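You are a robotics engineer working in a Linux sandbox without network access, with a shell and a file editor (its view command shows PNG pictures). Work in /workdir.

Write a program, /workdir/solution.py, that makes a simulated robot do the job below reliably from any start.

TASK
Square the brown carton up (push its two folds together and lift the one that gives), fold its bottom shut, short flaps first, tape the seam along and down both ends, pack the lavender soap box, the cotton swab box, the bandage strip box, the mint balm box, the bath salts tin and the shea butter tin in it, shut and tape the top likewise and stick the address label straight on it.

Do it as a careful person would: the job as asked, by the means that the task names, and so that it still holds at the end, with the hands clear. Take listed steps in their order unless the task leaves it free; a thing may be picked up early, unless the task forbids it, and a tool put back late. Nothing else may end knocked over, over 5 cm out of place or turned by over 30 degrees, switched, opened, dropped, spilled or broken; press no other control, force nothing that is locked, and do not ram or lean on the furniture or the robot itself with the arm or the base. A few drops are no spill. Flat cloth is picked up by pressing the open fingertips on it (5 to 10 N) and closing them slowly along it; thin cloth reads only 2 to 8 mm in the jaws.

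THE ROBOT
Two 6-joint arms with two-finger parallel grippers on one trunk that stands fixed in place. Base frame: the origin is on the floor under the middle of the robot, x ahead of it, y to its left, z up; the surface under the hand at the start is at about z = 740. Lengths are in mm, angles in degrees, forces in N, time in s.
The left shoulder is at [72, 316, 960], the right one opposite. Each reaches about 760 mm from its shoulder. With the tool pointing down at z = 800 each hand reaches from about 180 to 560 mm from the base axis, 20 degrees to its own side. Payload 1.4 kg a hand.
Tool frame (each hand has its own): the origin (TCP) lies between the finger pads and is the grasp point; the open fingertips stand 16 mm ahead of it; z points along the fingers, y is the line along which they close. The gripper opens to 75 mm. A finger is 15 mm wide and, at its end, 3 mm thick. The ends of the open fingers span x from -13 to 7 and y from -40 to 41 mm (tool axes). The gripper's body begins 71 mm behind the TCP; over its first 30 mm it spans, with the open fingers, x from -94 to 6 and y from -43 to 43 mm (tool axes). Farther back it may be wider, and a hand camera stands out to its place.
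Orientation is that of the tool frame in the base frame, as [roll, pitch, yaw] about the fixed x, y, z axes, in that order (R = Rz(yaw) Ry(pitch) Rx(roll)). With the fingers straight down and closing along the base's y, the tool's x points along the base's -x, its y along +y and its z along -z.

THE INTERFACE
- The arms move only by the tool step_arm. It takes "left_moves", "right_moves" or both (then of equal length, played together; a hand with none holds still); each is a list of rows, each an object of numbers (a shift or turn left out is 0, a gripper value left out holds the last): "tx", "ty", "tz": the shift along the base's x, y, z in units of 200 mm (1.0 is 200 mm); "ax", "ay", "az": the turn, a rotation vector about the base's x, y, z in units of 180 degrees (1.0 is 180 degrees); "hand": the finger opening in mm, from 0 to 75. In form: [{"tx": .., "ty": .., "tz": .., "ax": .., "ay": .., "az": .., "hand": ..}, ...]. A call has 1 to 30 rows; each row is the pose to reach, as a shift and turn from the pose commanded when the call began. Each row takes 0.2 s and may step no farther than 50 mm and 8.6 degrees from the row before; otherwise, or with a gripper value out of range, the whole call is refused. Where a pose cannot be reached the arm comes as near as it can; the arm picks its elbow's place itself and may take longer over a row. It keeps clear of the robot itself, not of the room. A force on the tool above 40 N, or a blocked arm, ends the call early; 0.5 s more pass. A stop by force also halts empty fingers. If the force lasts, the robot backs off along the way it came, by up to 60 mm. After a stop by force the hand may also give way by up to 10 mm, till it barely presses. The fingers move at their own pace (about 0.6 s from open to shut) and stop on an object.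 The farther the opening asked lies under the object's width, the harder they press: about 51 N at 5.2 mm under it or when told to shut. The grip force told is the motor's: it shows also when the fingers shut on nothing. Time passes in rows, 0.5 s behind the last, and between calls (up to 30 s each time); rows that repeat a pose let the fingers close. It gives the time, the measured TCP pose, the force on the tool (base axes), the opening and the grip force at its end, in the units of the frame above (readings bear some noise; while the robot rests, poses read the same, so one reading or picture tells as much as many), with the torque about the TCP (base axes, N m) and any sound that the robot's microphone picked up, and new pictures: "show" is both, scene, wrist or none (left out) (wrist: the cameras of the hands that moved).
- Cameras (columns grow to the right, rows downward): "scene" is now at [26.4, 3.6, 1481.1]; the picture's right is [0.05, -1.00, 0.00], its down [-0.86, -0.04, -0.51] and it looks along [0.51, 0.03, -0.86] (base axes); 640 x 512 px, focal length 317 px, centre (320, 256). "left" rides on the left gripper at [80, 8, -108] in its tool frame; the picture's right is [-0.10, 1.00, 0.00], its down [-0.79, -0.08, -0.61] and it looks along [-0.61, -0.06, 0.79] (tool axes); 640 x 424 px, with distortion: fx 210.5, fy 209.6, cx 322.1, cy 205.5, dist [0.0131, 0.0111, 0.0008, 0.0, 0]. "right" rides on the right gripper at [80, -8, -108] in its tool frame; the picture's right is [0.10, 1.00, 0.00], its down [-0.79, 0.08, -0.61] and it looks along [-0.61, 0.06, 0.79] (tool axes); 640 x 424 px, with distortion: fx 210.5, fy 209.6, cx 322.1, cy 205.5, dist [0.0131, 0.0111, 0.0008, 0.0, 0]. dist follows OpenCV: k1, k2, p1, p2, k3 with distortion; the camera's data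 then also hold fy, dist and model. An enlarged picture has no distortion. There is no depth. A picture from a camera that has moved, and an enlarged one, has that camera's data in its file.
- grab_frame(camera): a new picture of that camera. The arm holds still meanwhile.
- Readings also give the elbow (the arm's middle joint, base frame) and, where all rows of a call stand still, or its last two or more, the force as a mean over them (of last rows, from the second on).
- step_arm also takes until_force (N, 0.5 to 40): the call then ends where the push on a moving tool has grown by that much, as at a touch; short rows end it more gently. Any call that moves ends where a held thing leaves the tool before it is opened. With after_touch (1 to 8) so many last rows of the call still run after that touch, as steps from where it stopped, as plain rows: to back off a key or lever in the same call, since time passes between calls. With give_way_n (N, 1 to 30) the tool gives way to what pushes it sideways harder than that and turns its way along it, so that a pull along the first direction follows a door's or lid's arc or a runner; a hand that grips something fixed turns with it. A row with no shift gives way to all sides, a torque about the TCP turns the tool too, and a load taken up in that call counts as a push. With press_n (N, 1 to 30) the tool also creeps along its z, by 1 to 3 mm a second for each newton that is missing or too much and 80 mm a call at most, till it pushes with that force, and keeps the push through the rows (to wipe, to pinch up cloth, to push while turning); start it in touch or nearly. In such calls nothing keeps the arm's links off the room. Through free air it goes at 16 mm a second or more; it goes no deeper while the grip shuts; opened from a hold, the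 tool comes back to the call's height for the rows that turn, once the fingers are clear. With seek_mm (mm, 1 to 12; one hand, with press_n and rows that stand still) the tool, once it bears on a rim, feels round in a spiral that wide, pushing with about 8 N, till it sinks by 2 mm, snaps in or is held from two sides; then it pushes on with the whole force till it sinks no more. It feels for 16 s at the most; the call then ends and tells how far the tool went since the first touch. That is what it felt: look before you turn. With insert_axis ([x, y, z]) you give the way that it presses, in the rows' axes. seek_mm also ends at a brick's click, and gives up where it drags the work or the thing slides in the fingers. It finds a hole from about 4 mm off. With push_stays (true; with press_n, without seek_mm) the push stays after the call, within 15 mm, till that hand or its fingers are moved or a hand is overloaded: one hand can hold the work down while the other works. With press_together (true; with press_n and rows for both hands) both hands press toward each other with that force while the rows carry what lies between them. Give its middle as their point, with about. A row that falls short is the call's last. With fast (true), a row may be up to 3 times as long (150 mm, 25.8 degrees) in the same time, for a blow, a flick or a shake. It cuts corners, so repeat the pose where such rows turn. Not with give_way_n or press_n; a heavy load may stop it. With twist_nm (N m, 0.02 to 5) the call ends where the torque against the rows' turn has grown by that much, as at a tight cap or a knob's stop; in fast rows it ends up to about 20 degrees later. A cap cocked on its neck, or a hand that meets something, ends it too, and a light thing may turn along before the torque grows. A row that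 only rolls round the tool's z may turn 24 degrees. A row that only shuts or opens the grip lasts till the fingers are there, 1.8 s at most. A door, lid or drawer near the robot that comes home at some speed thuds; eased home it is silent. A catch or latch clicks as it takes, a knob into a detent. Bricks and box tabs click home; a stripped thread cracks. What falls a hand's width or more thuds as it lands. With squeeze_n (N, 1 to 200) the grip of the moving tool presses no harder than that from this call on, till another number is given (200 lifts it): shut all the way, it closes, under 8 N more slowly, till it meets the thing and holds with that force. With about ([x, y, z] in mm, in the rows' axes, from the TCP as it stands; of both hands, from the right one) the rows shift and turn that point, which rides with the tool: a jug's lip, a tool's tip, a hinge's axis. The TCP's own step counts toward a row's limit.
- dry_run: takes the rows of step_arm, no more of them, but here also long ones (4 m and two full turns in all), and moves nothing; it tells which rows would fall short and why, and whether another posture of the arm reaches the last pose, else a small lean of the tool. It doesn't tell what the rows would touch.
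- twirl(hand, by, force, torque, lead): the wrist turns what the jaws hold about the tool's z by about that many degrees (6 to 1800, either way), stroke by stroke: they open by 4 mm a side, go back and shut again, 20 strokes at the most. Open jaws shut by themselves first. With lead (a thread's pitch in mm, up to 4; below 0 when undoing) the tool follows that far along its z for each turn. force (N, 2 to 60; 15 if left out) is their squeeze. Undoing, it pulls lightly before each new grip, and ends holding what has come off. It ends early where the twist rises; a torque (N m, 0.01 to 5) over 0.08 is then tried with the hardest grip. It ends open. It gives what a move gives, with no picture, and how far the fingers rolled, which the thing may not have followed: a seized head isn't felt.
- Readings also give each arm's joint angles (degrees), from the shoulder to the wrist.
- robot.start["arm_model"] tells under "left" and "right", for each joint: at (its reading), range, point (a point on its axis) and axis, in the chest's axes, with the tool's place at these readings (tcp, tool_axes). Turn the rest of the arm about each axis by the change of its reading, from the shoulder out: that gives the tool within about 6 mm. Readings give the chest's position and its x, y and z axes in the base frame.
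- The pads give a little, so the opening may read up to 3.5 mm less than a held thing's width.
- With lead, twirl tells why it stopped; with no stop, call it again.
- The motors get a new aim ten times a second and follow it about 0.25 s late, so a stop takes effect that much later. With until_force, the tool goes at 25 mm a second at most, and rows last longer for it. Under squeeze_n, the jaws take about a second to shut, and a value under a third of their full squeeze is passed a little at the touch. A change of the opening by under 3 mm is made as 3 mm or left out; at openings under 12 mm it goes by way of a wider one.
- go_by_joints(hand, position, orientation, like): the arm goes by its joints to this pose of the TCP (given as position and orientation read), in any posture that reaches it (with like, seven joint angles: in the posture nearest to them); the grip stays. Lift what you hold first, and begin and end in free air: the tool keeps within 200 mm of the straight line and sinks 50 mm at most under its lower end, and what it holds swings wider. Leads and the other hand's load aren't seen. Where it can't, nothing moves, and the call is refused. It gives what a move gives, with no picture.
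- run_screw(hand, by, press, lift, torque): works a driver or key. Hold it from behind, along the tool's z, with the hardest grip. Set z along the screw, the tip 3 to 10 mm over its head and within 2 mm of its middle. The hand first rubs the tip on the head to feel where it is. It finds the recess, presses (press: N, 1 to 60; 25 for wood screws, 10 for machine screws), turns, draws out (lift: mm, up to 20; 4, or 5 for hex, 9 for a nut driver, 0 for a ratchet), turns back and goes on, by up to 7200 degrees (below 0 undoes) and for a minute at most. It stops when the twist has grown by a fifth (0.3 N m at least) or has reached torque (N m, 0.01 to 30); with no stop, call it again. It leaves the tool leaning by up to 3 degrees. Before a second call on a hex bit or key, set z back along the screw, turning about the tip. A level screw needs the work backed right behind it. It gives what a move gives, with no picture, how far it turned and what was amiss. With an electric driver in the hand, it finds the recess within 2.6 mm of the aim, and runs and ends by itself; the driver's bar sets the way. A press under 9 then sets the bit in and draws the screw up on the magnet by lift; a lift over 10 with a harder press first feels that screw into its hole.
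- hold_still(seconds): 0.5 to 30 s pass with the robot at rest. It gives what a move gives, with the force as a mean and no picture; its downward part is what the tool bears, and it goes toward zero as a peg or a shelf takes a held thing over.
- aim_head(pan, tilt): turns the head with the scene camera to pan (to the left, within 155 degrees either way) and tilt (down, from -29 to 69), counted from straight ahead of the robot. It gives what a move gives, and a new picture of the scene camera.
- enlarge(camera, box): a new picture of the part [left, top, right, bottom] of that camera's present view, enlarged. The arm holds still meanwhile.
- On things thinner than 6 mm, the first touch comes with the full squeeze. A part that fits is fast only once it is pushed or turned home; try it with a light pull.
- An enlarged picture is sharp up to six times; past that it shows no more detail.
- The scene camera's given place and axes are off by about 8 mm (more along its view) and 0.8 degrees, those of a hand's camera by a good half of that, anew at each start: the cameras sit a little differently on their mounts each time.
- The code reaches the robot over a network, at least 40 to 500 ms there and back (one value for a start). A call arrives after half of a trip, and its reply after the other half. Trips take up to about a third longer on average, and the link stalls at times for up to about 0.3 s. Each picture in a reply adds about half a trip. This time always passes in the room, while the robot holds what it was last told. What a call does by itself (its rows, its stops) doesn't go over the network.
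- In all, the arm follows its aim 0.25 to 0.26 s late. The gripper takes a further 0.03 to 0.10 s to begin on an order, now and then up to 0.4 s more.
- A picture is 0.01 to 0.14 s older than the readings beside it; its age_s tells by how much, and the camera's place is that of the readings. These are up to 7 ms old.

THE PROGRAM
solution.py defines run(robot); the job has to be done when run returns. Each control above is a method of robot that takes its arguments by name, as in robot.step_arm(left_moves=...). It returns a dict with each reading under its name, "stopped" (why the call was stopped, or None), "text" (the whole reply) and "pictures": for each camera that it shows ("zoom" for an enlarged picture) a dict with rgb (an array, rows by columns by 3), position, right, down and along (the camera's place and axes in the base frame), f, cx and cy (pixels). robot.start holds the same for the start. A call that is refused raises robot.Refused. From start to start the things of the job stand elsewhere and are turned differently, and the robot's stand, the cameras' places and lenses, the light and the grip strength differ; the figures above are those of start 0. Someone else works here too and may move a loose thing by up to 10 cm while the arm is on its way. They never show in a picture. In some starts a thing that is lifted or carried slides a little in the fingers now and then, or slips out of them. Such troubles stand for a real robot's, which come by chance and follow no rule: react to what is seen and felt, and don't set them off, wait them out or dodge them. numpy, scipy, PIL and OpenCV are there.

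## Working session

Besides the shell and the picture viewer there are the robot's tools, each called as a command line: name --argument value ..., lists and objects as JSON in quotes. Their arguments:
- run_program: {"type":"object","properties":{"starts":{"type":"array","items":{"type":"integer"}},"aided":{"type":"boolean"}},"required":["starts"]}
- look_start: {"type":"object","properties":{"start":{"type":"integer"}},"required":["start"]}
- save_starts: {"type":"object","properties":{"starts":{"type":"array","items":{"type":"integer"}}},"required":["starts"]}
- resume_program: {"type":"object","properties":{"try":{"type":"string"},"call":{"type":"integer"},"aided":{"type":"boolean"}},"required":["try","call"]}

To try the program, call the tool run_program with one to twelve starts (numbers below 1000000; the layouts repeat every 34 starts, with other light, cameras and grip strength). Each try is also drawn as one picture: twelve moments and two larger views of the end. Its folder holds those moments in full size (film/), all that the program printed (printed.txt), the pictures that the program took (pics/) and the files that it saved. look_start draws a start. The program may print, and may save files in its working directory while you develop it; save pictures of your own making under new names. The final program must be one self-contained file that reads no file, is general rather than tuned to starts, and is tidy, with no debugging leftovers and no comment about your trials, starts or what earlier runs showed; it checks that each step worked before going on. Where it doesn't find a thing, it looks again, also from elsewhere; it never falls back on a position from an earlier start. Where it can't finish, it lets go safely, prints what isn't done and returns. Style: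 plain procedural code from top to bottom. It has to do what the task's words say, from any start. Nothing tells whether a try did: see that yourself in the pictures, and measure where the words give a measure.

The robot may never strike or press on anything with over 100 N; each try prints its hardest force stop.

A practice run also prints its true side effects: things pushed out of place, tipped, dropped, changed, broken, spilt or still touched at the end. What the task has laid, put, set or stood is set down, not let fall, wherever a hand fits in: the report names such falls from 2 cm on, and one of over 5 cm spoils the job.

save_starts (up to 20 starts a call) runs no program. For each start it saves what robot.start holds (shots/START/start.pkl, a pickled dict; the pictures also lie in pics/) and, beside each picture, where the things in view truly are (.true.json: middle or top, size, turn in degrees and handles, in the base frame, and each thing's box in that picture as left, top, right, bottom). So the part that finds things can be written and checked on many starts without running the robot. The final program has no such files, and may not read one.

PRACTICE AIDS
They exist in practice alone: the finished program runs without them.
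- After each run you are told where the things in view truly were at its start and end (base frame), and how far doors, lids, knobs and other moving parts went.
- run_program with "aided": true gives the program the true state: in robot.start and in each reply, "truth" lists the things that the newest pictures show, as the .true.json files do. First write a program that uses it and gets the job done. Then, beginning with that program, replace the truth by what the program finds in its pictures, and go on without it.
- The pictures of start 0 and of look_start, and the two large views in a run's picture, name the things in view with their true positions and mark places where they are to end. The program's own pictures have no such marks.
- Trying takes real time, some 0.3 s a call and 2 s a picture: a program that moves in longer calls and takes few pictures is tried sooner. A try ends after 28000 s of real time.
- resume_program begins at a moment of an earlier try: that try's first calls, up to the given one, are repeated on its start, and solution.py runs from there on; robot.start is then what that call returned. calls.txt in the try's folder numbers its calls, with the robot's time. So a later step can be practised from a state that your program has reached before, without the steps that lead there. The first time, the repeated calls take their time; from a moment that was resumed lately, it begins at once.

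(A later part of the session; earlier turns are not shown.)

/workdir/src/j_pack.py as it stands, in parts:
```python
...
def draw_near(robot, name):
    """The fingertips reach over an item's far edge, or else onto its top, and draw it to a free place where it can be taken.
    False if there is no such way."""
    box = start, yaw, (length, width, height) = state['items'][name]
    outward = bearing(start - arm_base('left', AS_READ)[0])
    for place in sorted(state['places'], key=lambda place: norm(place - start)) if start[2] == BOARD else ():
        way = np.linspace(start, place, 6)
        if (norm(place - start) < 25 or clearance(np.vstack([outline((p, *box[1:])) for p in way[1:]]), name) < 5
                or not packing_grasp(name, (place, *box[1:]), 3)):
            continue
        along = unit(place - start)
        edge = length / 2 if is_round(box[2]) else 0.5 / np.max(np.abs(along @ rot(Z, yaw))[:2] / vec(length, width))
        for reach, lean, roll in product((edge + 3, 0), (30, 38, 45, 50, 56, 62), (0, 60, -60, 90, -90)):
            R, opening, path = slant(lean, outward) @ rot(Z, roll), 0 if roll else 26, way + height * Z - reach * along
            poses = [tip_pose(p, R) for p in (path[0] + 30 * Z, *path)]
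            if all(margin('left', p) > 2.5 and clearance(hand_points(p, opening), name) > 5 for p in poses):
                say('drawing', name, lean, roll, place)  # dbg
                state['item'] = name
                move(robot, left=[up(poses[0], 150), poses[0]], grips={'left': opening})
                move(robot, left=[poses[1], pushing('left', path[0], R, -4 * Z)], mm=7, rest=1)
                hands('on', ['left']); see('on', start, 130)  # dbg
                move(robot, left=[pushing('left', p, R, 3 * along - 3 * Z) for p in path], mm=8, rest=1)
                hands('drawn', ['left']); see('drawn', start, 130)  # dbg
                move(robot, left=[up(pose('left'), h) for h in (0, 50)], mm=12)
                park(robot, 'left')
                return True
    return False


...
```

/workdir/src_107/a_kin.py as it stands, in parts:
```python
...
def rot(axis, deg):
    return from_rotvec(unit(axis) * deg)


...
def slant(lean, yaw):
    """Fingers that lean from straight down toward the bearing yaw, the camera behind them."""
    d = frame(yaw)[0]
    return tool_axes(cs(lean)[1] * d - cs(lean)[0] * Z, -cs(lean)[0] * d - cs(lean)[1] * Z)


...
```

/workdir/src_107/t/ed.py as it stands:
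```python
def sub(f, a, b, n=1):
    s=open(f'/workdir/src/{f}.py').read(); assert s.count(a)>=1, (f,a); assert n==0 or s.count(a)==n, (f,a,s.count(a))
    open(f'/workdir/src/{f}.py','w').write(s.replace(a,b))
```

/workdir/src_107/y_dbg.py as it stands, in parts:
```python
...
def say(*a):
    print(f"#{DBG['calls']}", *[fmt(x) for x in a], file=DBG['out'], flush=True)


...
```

```bash
cd /workdir; sed -n 150,300p runs/118_start2041/log.txt | cut -c1-170; sed -n 260,330p src/j_pack.py; grep -n "def pack" -A40 src/j_pack.py | tail -45
```

```text
#276 == stage 7 packing t=627
#277   saw lavender soap box [693.9 521.7] 105.6 score 0.72 err [-0.1 -1.3] 0.6
#278   saw cotton swab box [723.9 415.7] 105.5 score 0.70 err [-0.1 -1.3] 0.5
#279   saw bandage strip box [612.1 499.1] 105.6 score 0.74 err [0.1 -0.9] 0.6
#280   saw mint balm box [641.6 393.3] 105.7 score 0.74 err [-0.4 -0.7] 0.7
#281   saw bath salts tin [533.9 476.7] 0.0 score 0.65 err [-1.1 -2.3] 75.0
#282   saw shea butter tin [563.4 371.6] 0.0 score 0.67 err [-0.6 -1.4] 75.0
#282 packing bath salts tin 0 -80.00
#284   saw bath salts tin [536.9 479.7] 0.0 score 0.50 err [1.9 0.7] 75.0
#286 gripped  | l p[534 477 782] e[-0 -1 -0] a[0 -0 -0] F[5 2 1] g44
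#290 down  | l p[431 39 795] e[-3 -1 0] a[-0 1 -0] F[1 0 0] g44
#291 down c[461 26 790] y-120.0 t90 fbf=90 ftf=1 bbf=90 rbf=90 lbf=90
#295   saw (98, (0, 0)) [392.6 58.9] -119.8 score 0.99 err [-3.4 -4.6] 0.2
#295   in: bath[1 47 20]14/0
#295 drawing bandage strip box 30 60 [560 484.2 749]
#297 on  | l p[628 503 790] e[7 5 11] a[1 -2 0] F[-5 -2 7] g0
#298 on c[461 26 790] y-120.0 t90 lw=88 ltf=1 lbf=90
#299 drawn  | l p[579 491 790] e[22 9 14] a[2 -5 -1] F[6 1 4] g0
#300 drawn c[461 26 790] y-120.0 t90 lw=88 ltf=1 lbf=90
#303   saw (98, (0, 0)) [392.8 59.1] -119.6 score 1.00 err [-3.2 -4.4] 0.4
#304   saw bandage strip box [586.7 492.2] 106.8 score 0.72 [70 45 26] err [-0.3 -0.8] -0.2
#304   in: bath[1 47 20]14/0
#304 drawing bandage strip box 30 0 [560 484.2 749]
#306 on  | l p[603 496 791] e[7 2 9] a[1 -2 -0] F[2 1 9] g26
#307 on c[461 26 790] y-120.0 t90 lw=88 ltf=1 lbf=90
#308 drawn  | l p[581 491 790] e[24 9 13] a[2 -6 -0] F[6 2 5] g26
#309 drawn c[461 26 790] y-120.0 t90 lw=88 ltf=1 lbf=90
#312   saw (98, (0, 0)) [392.8 59.1] -119.8 score 0.99 err [-3.2 -4.4] 0.2
#313   saw bandage strip box [576.1 488.4] 107.6 score 0.72 [70 45 26] err [0.1 -0.6] 0.6
#313   in: bath[1 47 20]14/0
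#313 packing bandage strip box 35 115.85
#315   saw bandage strip box [575.9 488.2] 108.1 score 0.65 err [-0.1 -0.8] 1.1
#317 gripped  | l p[580 479 776] e[1 -0 1] a[0 -0 -0] F[2 0 1] g47
#322 down  | l p[403 -17 784] e[-1 1 1] a[0 0 0] F[1 0 2] g47
#323 down c[462 23 790] y-119.0 t90 rbf=90 fbf=90 bbf=90 rtf=-0 ftf=0
#327   saw (98, (0, 0)) [396.5 51.3] -117.8 score 1.00 err [-3.3 -4.9] 0.2
#327   in: band[75 46 12]2/0 bath[0 45 20]14/0
#331 carried  | l p[462 159 894] e[-0 2 -1] a[0 -0 1] F[-4 1 -0] g3 | r p[335 -24 895] e[-3 0 -0] a[-0 1 1] F[0 0 -0] g3
#335   saw (98, (0, 0)) [399.4 66.6] -124.3 score 1.03 err [-1.2 -1.4] 0.7
#335 goal [400.1 66.1 740] -124.52
#335 drawing lavender soap box 50 60 [533.9 476.7 749]
#337 on  | l p[711 525 791] e[12 5 21] a[2 -4 -0] F[-3 -1 6] g0
#338 on c[462 25 790] y-125.0 t90 lw=88
#339 drawn  | l p[530 476 767] e[-2 1 -2] a[0 1 -0] F[3 2 -3] g0
#340 drawn c[462 25 790] y-125.0 t90 lw=88 ltf=0 lbf=90 bbf=90
#343   saw (98, (0, 0)) [399.4 66.6] -124.3 score 1.01 err [-1.2 -1.4] 0.7
#344   saw lavender soap box [692.2 521.2] 106.1 score 0.71 [75 50 28] err [0.2 -0.8] 0.1
#344   in: band[75 45 12]2/0 bath[1 44 20]13/0
#344 drawing lavender soap box 45 90 [533.9 476.7 749]
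#346 on  | l p[710 526 790] e[13 6 18] a[2 -4 -0] F[6 1 4] g0
#347 on c[462 25 790] y-125.0 t90 lw=88
#348 drawn  | l p[550 481 788] e[18 5 18] a[2 -5 -1] F[4 2 2] g0
#349 drawn c[462 25 790] y-125.0 t90 lw=88 ltf=0 lbf=90 bbf=90
#352   saw (98, (0, 0)) [399.4 66.6] -124.3 score 1.01 err [-1.2 -1.4] 0.7
#353   saw lavender soap box [532.1 476.6] 106.7 score 0.47 [75 50 28] err [-0.9 -0.4] -0.3
#357 carried  | l p[424 71 894] e[-1 1 -1] a[0 0 -0] F[1 1 1] g3 | r p[512 -134 894] e[-2 -3 -1] a[-1 0 -0] F[-5 -2 -2] g3
#361   saw (98, (0, 0)) [466.5 -32.6] -68.3 score 1.02 err [-1 -5.5] -0.3
#361 goal [470 -30 740] -66
#362   saw lavender soap box [533.2 476.7] 107.2 score 0.69 [75 50 28] err [0.2 -0.3] 0.2
#362   in: band[74 45 12]2/0 bath[0 44 20]14/0
#366 carried  | l p[463 158 895] e[0 1 -0] a[0 -0 1] F[2 -0 0] g3 | r p[335 -25 895] e[-3 -0 -0] a[-0 1 1] F[-3 -3 -2] g3
#370   saw (98, (0, 0)) [402.4 66.1] -125.6 score 1.03 err [0.1 -1] 0.4
#370 goal [400.1 66.1 740] -124.52
#370 packing lavender soap box 35 111.39
#372   saw lavender soap box [532.4 476.2] 106.7 score 0.57 err [-0.6 -0.8] -0.3
#374 gripped  | l p[537 468 773] e[1 0 0] a[0 -0 0] F[5 1 2] g51
#378 down  | l p[469 87 784] e[-3 -0 1] a[0 1 -0] F[-0 1 1] g51
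#379 down c[464 22 790] y-127.0 t90 lbf=90 fbf=90 lw=88 bbf=90 ltf=-0 ftf=0
#383   saw (98, (0, 0)) [408.6 64] -126.5 score 1.02 err [0.5 -0.1] 0.5
#383   in: lave[-64 39 13]5/0 band[75 44 12]2/0 bath[0 41 20]14/0
#383 drawing mint balm box 30 60 [560 484.2 749]
#385 on  | l p[660 361 799] e[7 3 11] a[1 -2 0] F[-9 -1 7] g0
#386 on c[468 19 790] y-127.0 t90 lw=88 ltf=-0 lbf=90 fbf=90
#387 drawn  | l p[582 456 798] e[18 -2 10] a[0 -4 -1] F[5 -1 3] g0
#388 drawn c[468 19 790] y-127.0 t90 lw=88 ltf=-0 lbf=90 bbf=90
#391   saw (98, (0, 0)) [407.8 63.5] -126.5 score 1.02 err [-0.3 -0.6] 0.5
#392   saw mint balm box [599.1 444.4] 106.9 score 0.67 [70 40 34] err [0.1 -0.6] -0.1
#392   in: lave[-64 39 13]5/0 band[75 44 12]2/0 bath[0 41 20]14/0
#392 drawing mint balm box 30 0 [569.8 448.9 749]
#394 on  | l p[614 437 798] e[6 1 9] a[0 -2 -0] F[-7 -2 7] g26
#395 on c[468 19 790] y-127.0 t90 lw=88 ltf=-0 lbf=90 bbf=90
#396 drawn  | l p[592 444 799] e[25 1 12] a[1 -6 -0] F[6 -1 5] g26
#397 drawn c[468 19 790] y-127.0 t90 lw=88 ltf=-0 lbf=90 bbf=90
#400   saw (98, (0, 0)) [407.1 63.5] -126.5 score 1.01 err [-1 -0.6] 0.5
#401   saw mint balm box [588.5 447.8] 108.1 score 0.68 [70 40 34] err [-0.5 -0.2] 0.1
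#401   in: lave[-64 39 13]5/0 band[75 44 12]2/0 bath[0 41 20]14/0
#401 packing mint balm box 35 -80.16
#403   saw mint balm box [588 447.3] 109.5 score 0.63 err [-1 -0.7] 1.5
#405 gripped  | l p[587 459 779] e[0 -0 3] a[-0 -0 0] F[4 2 4] g43
#409 down  | l p[359 28 782] e[1 0 4] a[0 0 0] F[1 2 7] g39
#410 down c[468 19 790] y-127.0 t90 rbf=90 bbf=90 fbf=90 rtf=1 btf=0
#414   saw (98, (0, 0)) [407.6 63.5] -126.7 score 1.02 err [-0.5 -0.6] 0.3
#414   in: lave[-64 39 13]5/0 band[75 44 12]2/0 mint[67 -19 16]1/0 bath[0 41 20]14/0
#414 drawing cotton swab box 50 90 [533.9 476.7 749]
#416 on  | l p[744 403 790] e[12 2 19] a[1 -4 0] F[-8 1 6] g0
#417 on c[468 19 790] y-127.0 t90 lw=88 ltf=-0 lbf=90
#418 drawn  | l p[533 466 769] e[-2 -0 -2] a[-0 0 0] F[3 0 -2] g0
#419 drawn c[468 19 790] y-127.0 t90 lw=88 ltf=-0 lbf=90 bbf=90
#422   saw (98, (0, 0)) [407.1 63.5] -126.5 score 1.02 err [-1 -0.6] 0.5
#423   saw cotton swab box [722 415.8] 105.0 score 0.66 [75 50 30] err [-1 -1.2] 0.0
#423   in: lave[-64 39 13]5/0 band[75 44 12]2/0 mint[67 -19 16]1/0 bath[0 41 20]14/0
#423 drawing cotton swab box 50 90 [533.9 476.7 749]
#425 on  | l p[741 404 790] e[11 3 20] a[1 -4 -0] F[-5 -1 6] g0
#426 on c[468 19 790] y-127.0 t90 lw=88 ltf=-0 lbf=90
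#427 drawn  | l p[533 466 769] e[-2 -0 -2] a[0 1 0] F[3 0 -2] g0
#428 drawn c[468 19 790] y-127.0 t90 lw=88 ltf=-0 lbf=90 bbf=90
#431   saw (98, (0, 0)) [407.1 63.5] -126.5 score 1.02 err [-1 -0.6] 0.5
#432   saw cotton swab box [721.6 415.8] 105.6 score 0.66 [75 50 30] err [-0.4 -1.2] 0.6
#432   in: lave[-64 39 13]5/0 band[75 44 12]2/0 mint[67 -19 16]1/0 bath[0 41 20]14/0
#432 drawing cotton swab box 50 90 [533.9 476.7 749]
#434 on  | l p[741 402 791] e[11 2 20] a[1 -4 0] F[-1 0 6] g0
#435 on c[468 19 790] y-127.0 t90 lw=88 ltf=-0 lbf=90
#436 drawn  | l p[534 465 769] e[-1 -1 -2] a[-0 1 0] F[2 0 -2] g0
#437 drawn c[468 19 790] y-127.0 t90 lw=88 ltf=-0 lbf=90 bbf=90
#440   saw (98, (0, 0)) [407.1 63.5] -126.5 score 1.02 err [-1 -0.6] 0.5
#441   saw cotton swab box [721.2 416.2] 104.4 score 0.67 [75 50 30] err [0.2 -0.8] -0.6
#441   in: lave[-64 39 13]5/0 band[75 44 12]2/0 mint[67 -19 16]1/0 bath[0 41 20]14/0
#441 drawing cotton swab box 50 -60 [533.9 476.7 749]
#443 on  | l p[741 404 792] e[13 1 20] a[0 -5 0] F[-4 -1 6] g0
#444 on c[468 19 790] y-127.0 t90 lw=88 ltf=-0 lbf=90
#445 drawn  | l p[536 466 772] e[-1 0 -1] a[0 0 0] F[2 1 -2] g0
#446 drawn c[468 19 790] y-127.0 t90 lw=88 ltf=-0 lbf=90 bbf=90
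#449   saw (98, (0, 0)) [408.4 64] -126.6 score 1.03 err [0.3 -0.1] 0.4
#450   saw cotton swab box [721.3 416.2] 104.4 score 0.67 [75 50 30] err [-0.7 -0.8] -1.6
#450   in: lave[-64 39 13]5/0 band[75 44 12]2/0 mint[67 -19 16]1/0 bath[0 41 20]14/0
#450 drawing cotton swab box 50 -60 [533.9 476.7 749]
#452 on  | l p[742 405 792] e[14 1 20] a[0 -5 0] F[-7 -1 6] g0
#453 on c[468 19 790] y-127.0 t90 lw=88 ltf=-0 lbf=90
#454 drawn  | l p[535 465 771] e[-2 -1 -2] a[-0 1 0] F[4 0 -2] g0
#455 drawn c[468 19 790] y-127.0 t90 lw=88 ltf=-0 lbf=90 bbf=90
#458   saw (98, (0, 0)) [407.9 63.5] -126.6 score 1.02 err [-0.2 -0.6] 0.4
#459   saw cotton swab box [721.4 416.2] 105.6 score 0.66 [75 50 30] err [-0.6 -0.8] -0.4
#459   in: lave[-64 39 13]5/0 band[75 44 12]2/0 mint[67 -19 16]1/0 bath[0 41 20]14/0
#459 drawing cotton swab box 50 90 [533.9 476.7 749]
#461 on  | l p[741 404 790] e[12 3 20] a[1 -4 0] F[-7 0 7] g0
#462 on c[468 19 790] y-127.0 t90 lw=88 ltf=-0 lbf=90
#463 drawn  | l p[532 465 768] e[-3 -1 -3] a[-0 0 0] F[3 0 -2] g0
#464 drawn c[468 19 790] y-127.0 t90 lw=88 ltf=-0 lbf=90 bbf=90
#467   saw (98, (0, 0)) [407.9 63.5] -126.6 score 1.02 err [-0.2 -0.6] 0.4
#468   saw cotton swab box [721.5 416.3] 105.6 score 0.66 [75 50 30] err [-0.5 -0.7] -0.4
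#468   in: lave[-64 39 13]5/0 band[75 44 12]2/0 mint[67 -19 16]1/0 bath[0 41 20]14/0
#468 drawing cotton swab box 50 90 [533.9 476.7 749]
#470 on  | l p[741 403 791] e[12 2 20] a[1 -4 0] F[-1 0 6] g0
#471 on c[468 19 790] y-127.0 t90 lw=88 ltf=-0 lbf=90
#472 drawn  | l p[534 466 768] e[-1 -0 -3] a[-0 1 0] F[3 1 -2] g0
#473 drawn c[468 19 790] y-127.0 t90 lw=88 ltf=-0 lbf=90 bbf=90
#476   saw (98, (0, 0)) [407.9 63.5] -126.6 score 1.03 err [-0.2 -0.6] 0.4
#477   saw cotton swab box [720.7 416.3] 106.2 score 0.67 [75 50 30] err [-0.3 -0.7] 0.2
#477   in: lave[-64 39 13]5/0 band[75 44 12]2/0 mint[67 -19 16]1/0 bath[0 41 20]14/0
#477 drawing cotton swab box 50 -60 [533.9 476.7 749]
#479 on  | l p[741 404 792] e[13 1 20] a[0 -4 0] F[-5 -2 6] g0

78-def carry_item(robot, way, **options):
79-    lead(robot, 8, left=way, rest=1, **options)
80-    if not holds_item():
81-        raise Mishap(f'the {state["item"]} is not in the fingers')
82-
83-
84-def take_item(robot, name, target, height):
85-    """Grips an item, after a last look whether it is still there, and lifts it to a height."""
86-    box, state['item'] = state['items'][name], name
87-    move(robot, left=[(level(target[0], RIM + 70), target[1]), up(target, 60)], grips={'left': opening_for(box)}, rest=1)
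88-    seen, score = item_fit(look(robot, spot(box, height=20), 110), name, box, 16, 12)
89-    noted(name, *seen[:2], score)  # dbg
90-    if score < 0.42 or not close_to(seen, box, 5, 7):
91-        doubt(box, 'the ' + name)
92-    lead(robot, left=target, mm=12, rest=1)
93-    grip(robot, 'left', 0, squeeze_n=12)
94-    hands('gripped', ['left'])  # dbg
95-    state['taken from'] = target
96-    carry_item(robot, up(target, 60), mm=12)
97-    dropping(robot, 0)  # dbg
98-    carry_item(robot, (level(target[0], height), target[1]), mm=25)
99-
100-
101-def lower_item(robot, way, feeling):
102-    """Takes an item down a way. Feeling: something may lie beneath, so the last part goes in steps till the item is borne."""
103-    last = [between(a, b, t) for a, b in zip(way[-4:], way[-3:]) for t in (0.25, 0.5, 0.75, 1)] if feeling else []
104-    try:
105-        carry_item(robot, way[:-3] if feeling else way, mm=10, deg=4)
106-        for target in last:
107-            move(robot, left=target, mm=10, deg=4, rest=1)
108-            hands('  step', ['left'])  # dbg
109-            if pose('left')[0][2] > target[0][2] + 6:
--
249:def pack_next(robot):
250-    """Packs an item or brings one into reach; the boxes go first, as far as they can.
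251-    The carton makes way for an item that lies off the board or too close to it."""
252-    strays = [name for name, box in state['items'].items() if box[0][2] < BOARD]
253-    for place, ways in ((packing_place(), (put_in, lift_near, draw_near)), (closing_place(), (lift_near, draw_near)))[bool(strays):]:
254-        carry(robot, place)
255-        for kind, way in product(SLOTS, ways):
256-            if any(way(robot, name) for name in strays or list(state['items']) if name.endswith(kind)):
257-                return
258-    raise Trouble('the hand does not reach the ' + ', the '.join(strays or state['items']))
259-
260-
```

```bash
cd /workdir; cat src/z_run.py; grep -n "FINGERTIP" src/a_kin.py | head -3; grep -n "def braced" -A16 src/*.py;  grep -n "def lead" -A26 src/*.py; grep -n "def eased" -A14 src/*.py
```

```text
# ---------------------------------------------------------------- the job

def let_go(robot):
    """Puts back what a hand still carries, opens the fingers a little and parks both hands."""
    for _ in range(3):
        try:
            if holds_item():
                set_down(robot, [up(state['taken from'], h) for h in (RIM + 30 - BOARD, 60, 2)])
            for hand in ('left',) if holds_gun() else SIDE:
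                p, R = pose(hand)
                move(robot, **{hand: (p, R)}, mm=12, rest=3, grips={hand: gap(hand) + 12})
                move(robot, **{hand: (p - 30 * R[:, 2], R)}, mm=12)
            park(robot, *('left',) if holds_gun() else SIDE)
            if holds_gun():
                lay_gun(robot)
            break
        except (Mishap, robot.Refused) as mishap:
            print(f'While letting go: {mishap}.')
    for key in ('flipped', 'taken from'):
        state.pop(key, None)


def attempt(robot, action, *details):
    """Whether an action has gone through without a mishap; after one, the hands are clear again."""
    try:
        action(robot, *details)
        return True
    except Mishap as mishap:
        print(f'Mishap: {mishap}.')
        say('MISHAP', mishap)  # dbg
        let_go(robot)
        return False


def reshape(robot, shape, action, *details):
    """Repeats an action on the carton till it shows the new shape."""
    for _ in range(5):
        before = state['shape']
        smooth = attempt(robot, action, *details)
        find_carton(robot, before, shape, mm=50 if smooth else 120, deg=16 if smooth else 32)
        say(creases())  # dbg
        if state['shape'] == shape:
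            return
    raise Trouble('the carton does not take its shape')


def survey(robot):
    look_wide(robot)
    label = find_label(robot, vec(500, -410), 140)
    state['label'] = label = find_label(robot, label[0], 20)
    state['gun'] = find_gun(robot, label[0] + vec(-120, 109, 0), 0)
    items = state['items'] = {name: find_item(robot, name, label[0] + vec(10, 805, 0), 220) for name in ITEMS}
    state['board'] = level(np.mean([box[0] for box in items.values()], 0), TABLE), items['cotton swab box'][1], (220, 260, BOARD - TABLE)
    state['carton'] = level(label[0] + vec(-20, 400, 0), TABLE), -90
    find_carton(robot, 'flat', mm=130, deg=28)


def square_up(robot):
    reshape(robot, 'tube', open_tube)


def stand_bottom_up(robot):
    reshape(robot, (BOTTOM_UP, OPEN), stand_up, closing_place())
    carry(robot, closing_place(), 25, 8)


def fold_shut(robot):
    height = state['shape'][0]
    reshape(robot, (height, CREASED), crease_short_flaps)
    reshape(robot, (height, FOLDED), fold_long_flaps)


def tape(robot):
    height = state['shape'][0]
    for _ in range(6):
        attempt(robot, tape_once)
        find_carton(robot, (height, FOLDED), (height, SHUT))
        if state['shape'] == (height, SHUT) and tape_shows(robot):
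            return
    raise Trouble('the tape does not hold')


def turn_upright(robot):
    place, yaw = packing_place()
    reshape(robot, 'one end shut', tip_over)
    reshape(robot, (UPRIGHT, OPEN), stand_up, (place, max(yaw, -120)))
    carry(robot, packing_place())


def pack(robot):
    items = state['items'] = {name: find_item(robot, name, state['board'][0], 170) for name in ITEMS}
    places = [a[0] + t * (b[0] - a[0]) for a, b in permutations(items.values(), 2) for t in (0, 1 / 3)]
    state['places'] = sorted(np.unique(places, axis=0), key=lambda place: norm(place - arm_base('left', AS_READ)[0]))
    state.update(slots={kind: list(slots) for kind, slots in SLOTS.items()}, jumbled=False, item=None)
    for _ in range(24):
        attempt(robot, pack_next)
        find_carton(robot, mm=30, deg=10)
        if state['item'] in items:
            attempt(robot, find_again, state['item'])
        inside()  # dbg
        if not items:
            lies_inside(robot, 'mint balm box')  # dbg
            return
    raise Trouble('the ' + ', the '.join(items) + ' could not be packed')


def put_gun_back(robot):
    if not any(attempt(robot, shift_gun, state['gun home'], 20, 12) for _ in range(4)):
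        raise Trouble('the tape gun does not stay in the hand')


def label_carton(robot):
    if not any(attempt(robot, stick_label) for _ in range(3)):
        raise Trouble('the label does not stay in the hand')


JOB = (('calibrating', calibrate), ('finding the things', survey), ('squaring the carton up', square_up),
       ('standing it bottom up', stand_bottom_up), ('folding the bottom shut', fold_shut), ('taping the bottom', tape),
       ('turning it upright', turn_upright), ('packing', pack), ('bringing it back', lambda robot: carry(robot, closing_place())),
       ('folding the top shut', fold_shut), ('taping the top', tape), ('putting the tape gun back', put_gun_back),
       ('sticking the label on', label_carton))


def run(robot):
    robot = harness(robot)  # dbg
    begin(robot)
    for number, (name, step) in enumerate(JOB):
        if skipped(number, name): continue  # dbg
        try:
            step(robot)
        except (Trouble, robot.Refused) as trouble:
            let_go(robot)
            print(f'Stopped at {name}: {trouble}. Not done: {", ".join(name for name, _ in JOB[number:])}.')
            say('STOPPED', trouble)  # dbg
            break
    else: skipped(len(JOB), 'end')  # dbg
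    finished()  # dbg
111:FINGERTIP = vec(0, 0, 16)
188:def tip_pose(place, R, point=FINGERTIP):
src/a_kin.py:177:def braced(hand, target, loads):
src/a_kin.py-178-    """The command that brings the soft arm onto the target under loads, given as (place, force on the tool)."""
src/a_kin.py-179-    p, R = eased(hand, target)
src/a_kin.py-180-    q = solve_arm(hand, (p, R))[0]
src/a_kin.py-181-    moved = [chain(hand, q + 0.01 * e)[4:] for e in np.eye(6)]
src/a_kin.py-182-    p, R = chain(hand, q)[4:]
src/a_kin.py-183-    work = [sum(f @ (a + B @ R.T @ (place - p) - place) for place, f in loads) for a, B in moved]
src/a_kin.py-184-    torque = np.array(work) / np.radians(0.01) / 1000
src/a_kin.py-185-    return chain(hand, q - np.degrees(torque / STIFFNESS))[4:]
src/a_kin.py-186-
src/a_kin.py-187-
src/a_kin.py-188-def tip_pose(place, R, point=FINGERTIP):
src/a_kin.py-189-    return place - R @ point, R
src/a_kin.py-190-
src/a_kin.py-191-
src/a_kin.py-192-def pushing(hand, place, R, push):
src/a_kin.py-193-    """The command with which the fingertips stay at a place and push with the given force."""
src/b_motion.py:121:def lead(robot, most=45.0, left=None, right=None, **options):
src/b_motion.py-122-    """Moves like move(), the command leading by as much as the hand has lagged so far."""
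src/b_motion.py-123-    ways = {hand: [shifted(eased(hand, target), lag(hand, most)) for target in (way if isinstance(way, list) else [way])]
src/b_motion.py-124-            for hand, way in (('left', left), ('right', right)) if way is not None}
src/b_motion.py-125-    move(robot, **ways, **options)
src/b_motion.py-126-
src/b_motion.py-127-
src/b_motion.py-128-def bear_down(robot, hand, place, R, force):
src/b_motion.py-129-    """Presses the fingertips on a level face; gives their place as felt."""
src/b_motion.py-130-    for _ in range(2):
src/b_motion.py-131-        move(robot, **{hand: pushing(hand, place, R, -force * Z)}, mm=7, rest=1)
src/b_motion.py-132-        place = level(place, tip(hand)[2])
src/b_motion.py-133-    return place
src/b_motion.py-134-
src/b_motion.py-135-
src/b_motion.py-136-def park(robot, *hands):
src/b_motion.py-137-    """Takes the hands up and out of the head camera's way."""
src/b_motion.py-138-    move(robot, **{hand: [up(aim(hand), max(0, 1020 - aim(hand)[0][2])), PARK[hand]] for hand in hands or SIDE}, mm=45, deg=8)
src/b_motion.py-139-
src/b_motion.py-140-
src/a_kin.py:163:def eased(hand, target, spare=1.5):
src/a_kin.py-164-    """The pose with the least change of the tool's roll and lean that the arm can reach."""
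src/a_kin.py-165-    (p, R), (q, room) = target, solve_arm(hand, target)
src/a_kin.py-166-    if room >= spare:
src/a_kin.py-167-        return target
src/a_kin.py-168-    R = R @ rot(Z, SIDE[hand] * (q[5] - np.clip(q[5], LO[5] + spare + 1, HI[5] - spare - 1)))
src/a_kin.py-169-    axis = np.cross(p - arm_base(hand, AS_READ)[0], Z)
src/a_kin.py-170-    for lean in np.arange(0, 70, 0.5):
src/a_kin.py-171-        for sign in (1, -1):
src/a_kin.py-172-            if margin(hand, (p, rot(axis, sign * lean) @ R)) >= spare:
src/a_kin.py-173-                return p, rot(axis, sign * lean) @ R
src/a_kin.py-174-    return target
src/a_kin.py-175-
src/a_kin.py-176-
src/a_kin.py-177-def braced(hand, target, loads):
```

```bash
cd /workdir/src; cat t/ed.py; python3 - <<'E'
exec(open('t/ed.py').read())
sub('j_pack', """        for reach, lean, roll in product((edge + 3, 0), (30, 38, 45, 50, 56, 62), (0, 60, -60, 90, -90)):
            R, opening, path = slant(lean, outward) @ rot(Z, roll), 0 if roll else 26, way + height * Z - reach * along
""", """        for over, lean, roll in product((14, 10, 6, -edge), (30, 38, 45, 50, 56, 62), (90, -90, 60, -60, 0)):
            R, opening = slant(lean, outward) @ rot(Z, roll), 0 if roll else 26
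            path = way + (height - max(over, 0) / 3) * Z - (edge + over) * along
""")
sub('j_pack', "say('drawing', name, lean, roll, place)  # dbg", "say('drawing', name, over, lean, roll, place)  # dbg")
E
cd /workdir; python3 src/mk.py from=118_start2041:7 last=7
```

```text
def sub(f, a, b, n=1):
    s=open(f'/workdir/src/{f}.py').read(); assert s.count(a)>=1, (f,a); assert n==0 or s.count(a)==n, (f,a,s.count(a))
    open(f'/workdir/src/{f}.py','w').write(s.replace(a,b))
resume 118_start2041 call 276
```

resume_program --try "118_start2041" --call 276 --aided true

```text
start 2041: the program ran to its end; ended at 1095 s after 170 calls; force stops 0; side effects: none; picture: runs/119_start2041/film.png
truly, at the start (base frame, mm): brown carton middle [471.0, 85.0, 742.0], turned -90.0 degrees; lavender soap box middle [694.0, 523.0, 763.0], turned -75.0 degrees; brown carton inside top [428.0, 85.0, 818.0], turned -90.0 degrees; cotton swab box middle [724.0, 417.0, 764.0], turned -75.0 degrees; bandage strip box middle [612.0, 500.0, 762.0], turned -75.0 degrees; mint balm box middle [642.0, 394.0, 766.0], turned -75.0 degrees; bath salts tin middle [535.0, 479.0, 773.0], turned -75.0 degrees; shea butter tin middle [564.0, 373.0, 766.0], turned -75.0 degrees; address label middle [530.0, -398.0, 824.0], turned -90.0 degrees; brown carton back bottom flap middle [384.0, -65.0, 751.0], turned to 0.0 degrees (shut 90.0, open 0.0); brown carton front bottom flap middle [384.0, 85.0, 742.0], turned to 0.0 degrees (shut 90.0, open 0.0); brown carton left bottom flap middle [388.0, 120.0, 748.0], turned to 0.0 degrees (shut 90.0, open 0.0); brown carton back wall middle [470.0, -65.0, 751.0], turned to 178.0 degrees (shut 90.0, open 0.0); brown carton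 left wall middle [471.0, 120.0, 748.0], turned to 2.0 degrees (shut 90.0, open 0.0); brown carton back top flap middle [557.0, -65.0, 751.0], turned to 0.0 degrees (shut 90.0, open 0.0); brown carton front top flap middle [557.0, 85.0, 742.0], turned to 0.0 degrees (shut 90.0, open 0.0)
truly, at the end (base frame, mm): brown carton middle [460.0, 26.0, 790.0], turned -126.0 degrees; lavender soap box middle [471.0, 100.0, 761.0], turned -123.0 degrees; brown carton inside top [398.0, 71.0, 748.0], turned -126.0 degrees; cotton swab box middle [424.0, 136.0, 762.0], turned -124.0 degrees; bandage strip box middle [393.0, -18.0, 760.0], turned 55.0 degrees; mint balm box middle [345.0, 19.0, 764.0], turned 55.0 degrees; bath salts tin middle [436.0, 44.0, 768.0], turned -114.0 degrees; shea butter tin middle [382.0, 80.0, 761.0], turned 41.0 degrees; address label middle [530.0, -398.0, 824.0], turned -90.0 degrees; red tape gun middle [397.0, -343.0, 778.0], turned -89.0 degrees; label feeder middle [556.0, -398.0, 786.0], turned -90.0 degrees
truly, parts that move: brown carton back bottom flap turns from 90 (shut) to 0 (open) degrees: 0 at the start, -10.5 to 90.3 on the way, 90 at the end; brown carton front bottom flap turns from 90 (shut) to 0 (open) degrees: 0 at the start, -0.9 to 90.3 on the way, 90 at the end; brown carton left bottom flap turns from 90 (shut) to 0 (open) degrees: 0 at the start, 0 to 111.9 on the way, 89.7 at the end; brown carton back wall turns from 90 (shut) to 0 (open) degrees: 178 at the start, 45 to 178 on the way, 92.4 at the end; brown carton left wall turns from 90 (shut) to 0 (open) degrees: 2 at the start, 2 to 135 on the way, 87.6 at the end; brown carton back top flap turns from 90 (shut) to 0 (open) degrees: 0 at the start, -1.3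 to 3.3 on the way, -0.5 at the end; brown carton front top flap turns from 90 (shut) to 0 (open) degrees: 0 at the start, -10.5 to 3.3 on the way, 0 at the end; brown carton left top flap turns from 90 (shut) to 0 (open) degrees: 0 at the start, -0.3 to 4.1 on the way, 0 at the end
```

```bash
cd /workdir; grep -v "saw (98\|^#[0-9]* on c\|drawn c\|down c\|goal" runs/119_start2041/log.txt | cut -c1-150 | head -90
```

```text
#276 == stage 7 packing t=627
#277   saw lavender soap box [693.9 521.6] 105.6 score 0.72 err [-0.1 -1.4] 0.6
#278   saw cotton swab box [723.9 415.7] 105.5 score 0.70 err [-0.1 -1.3] 0.5
#279   saw bandage strip box [612.6 499.3] 105.6 score 0.74 err [0.6 -0.7] 0.6
#280   saw mint balm box [641.6 393.1] 105.7 score 0.74 err [-0.4 -0.9] 0.7
#281   saw bath salts tin [533.9 476.7] 0.0 score 0.66 err [-1.1 -2.3] 75.0
#282   saw shea butter tin [563.4 371.6] 0.0 score 0.67 err [-0.6 -1.4] 75.0
#282 packing bath salts tin 0 -80.00
#284   saw bath salts tin [536.9 479.7] 0.0 score 0.49 err [1.9 0.7] 75.0
#286 gripped  | l p[534 477 783] e[1 -0 1] a[0 -0 -0] F[-4 -2 0] g44
#290 down  | l p[432 40 795] e[-3 -0 0] a[-0 1 0] F[-0 -0 1] g44
#295   in: bath[1 48 20]11/0
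#299 carried  | l p[464 159 895] e[1 2 0] a[0 -0 1] F[-3 1 -2] g3 | r p[335 -24 895] e[-3 0 -0] a[-0 1 1] F[-3 -3 -2] g3
#303 drawing bandage strip box 14 30 90 [560.2 484.3 749]
#305 on  | l p[639 506 781] e[8 4 7] a[1 -2 -0] F[5 1 2] g0
#307 drawn  | l p[584 491 780] e[16 5 10] a[2 -4 -1] F[5 1 2] g0
#312   saw bandage strip box [557.2 484.8] 105.6 score 0.72 [70 45 26] err [0.2 -1.2] -0.4
#312   in: bath[-0 48 20]12/0
#312 packing bandage strip box 35 109.83
#314   saw bandage strip box [557.2 484.8] 105.6 score 0.64 err [0.2 -1.2] -0.4
#316 gripped  | l p[561 476 775] e[0 -0 1] a[0 -0 -0] F[0 -0 -0] g45
#321 down  | l p[404 -10 785] e[1 2 2] a[1 0 -0] F[-1 1 1] g45
#326   in: band[73 46 12]1/0 bath[-1 46 20]12/0
#326 drawing lavender soap box 14 50 90 [533.9 476.7 749]
#328 on  | l p[720 529 783] e[11 5 20] a[2 -3 0] F[-1 0 5] g0
#330 drawn  | l p[560 483 782] e[17 4 19] a[2 -5 -1] F[5 1 2] g0
#335   saw lavender soap box [535.6 475.7] 105.2 score 0.48 [75 50 28] err [-0.4 -1.3] 0.2
#339 carried  | l p[425 72 895] e[-0 1 -0] a[0 0 -0] F[-4 4 -3] g3 | r p[512 -133 894] e[-2 -2 -1] a[-1 0 -0] F[-5 -1 -1] g3
#344   saw lavender soap box [537 476.2] 105.0 score 0.70 [75 50 28] err [1 -0.8] 0.0
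#344   in: band[74 46 12]1/0 bath[0 46 20]12/0
#348 carried  | l p[462 159 895] e[-0 2 0] a[1 -0 1] F[-3 1 -2] g3 | r p[336 -25 895] e[-2 -0 -0] a[-0 1 1] F[-3 -2 -2] g3
#352 packing lavender soap box 35 109.19
#354   saw lavender soap box [536.5 476.2] 105.0 score 0.55 err [0.5 -0.8] 0.0
#356 gripped  | l p[541 466 775] e[1 -0 1] a[0 -0 -0] F[-5 -1 1] g51
#360 down  | l p[472 87 781] e[-2 0 -1] a[0 1 0] F[-1 1 1] g51
#365   in: lave[-66 40 13]3/0 band[73 45 12]1/0 bath[-1 44 20]12/0
#365 drawing mint balm box 14 30 90 [560.2 484.3 749]
#367 on  | l p[660 351 783] e[0 1 2] a[0 -0 -0] F[-5 -0 0] g0
#369 drawn  | l p[567 450 780] e[-3 0 -2] a[0 1 0] F[4 1 -1] g0
#374   saw mint balm box [632.1 448.5] 73.8 score 0.66 [70 40 34] err [0.1 -0.5] -0.2
#374   in: lave[-66 40 13]3/0 band[73 45 12]1/0 bath[-1 44 20]12/0
#374 packing mint balm box 42 79.14
#376   saw mint balm box [632.1 448.5] 73.2 score 0.62 err [0.1 -0.5] -0.8
#378 gripped  | l p[630 439 777] e[-0 0 2] a[0 -0 -0] F[6 -1 2] g40
#383 down  | l p[361 26 781] e[2 1 2] a[0 -0 -0] F[-1 1 0] g40
#388   in: lave[-66 40 13]3/0 band[75 47 12]1/0 mint[74 -15 16]2/0 bath[-0 44 20]13/0
#388 drawing cotton swab box 14 50 -90 [533.9 476.7 749]
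#390 on  | l p[756 400 786] e[14 1 21] a[0 -5 0] F[5 2 4] g0
#392 drawn  | l p[564 463 784] e[15 0 17] a[0 -5 -0] F[5 -0 2] g0
#397   saw no cotton swab box [535 477 764]
#401 carried  | l p[425 72 895] e[-0 2 -0] a[0 0 -0] F[-2 2 -2] g3 | r p[510 -133 895] e[-5 -2 -0] a[-1 1 -0] F[-4 -2 -1] g3
#406   saw cotton swab box [536.1 476.2] 103.9 score 0.57 [75 50 30] err [1.1 -0.8] -2.1
#406   in: lave[-66 39 13]3/0 band[75 46 12]1/0 mint[74 -15 16]2/0 bath[0 44 20]12/0
#410 carried  | l p[462 159 894] e[-1 2 -1] a[1 -0 1] F[-4 0 -2] g3 | r p[334 -24 894] e[-3 1 -1] a[0 1 1] F[-2 -2 -3] g3
#414 packing cotton swab box 35 103.90
#416   saw cotton swab box [535.1 476.2] 106.2 score 0.57 err [0.1 -0.8] 0.2
#418 gripped  | l p[541 466 774] e[-0 -0 1] a[0 -0 -0] F[6 -0 4] g49
#422 down  | l p[421 125 783] e[-0 0 2] a[0 -0 0] F[-2 0 1] g49
#427   in: lave[-66 40 13]3/0 cott[-68 -19 14]2/0 band[75 47 12]1/0 mint[74 -15 16]2/0 bath[0 44 20]12/0
#427 packing shea butter tin 0 120.00
#429   saw shea butter tin [562.9 371.6] 0.0 score 0.52 err [-1.1 -1.4] 75.0
#431 gripped  | l p[565 372 770] e[-0 -0 -0] a[-0 0 -0] F[-5 -1 0] g48
#436 down  | l p[385 81 782] e[-2 -1 1] a[-0 0 0] F[-0 0 -0] g48
#441   in: lave[-66 40 13]3/0 cott[-68 -19 14]2/0 band[75 47 12]1/0 mint[73 -14 16]1/0 bath[-0 45 20]12/0 shea[2 -20 13]-13/0
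#444   inside mint balm box [57 30 96 34 96 83] [0 0 0 0 0 0]
#445 == stage 8 bringing it back t=1093
#446 END c[460 26 790] y-126.0 t90 
#446 END [530 -398 824] y-90.0 t0 [397 -343 778] y-89.0 t0
```

```bash
cd /workdir; python3 src/mk.py final; cp solution.py final_120.py; wc solution.py; grep -c dbg solution.py; awk 'length>150' solution.py | wc -l
```

```text
 1685 11335 80279 solution.py
0
0
```

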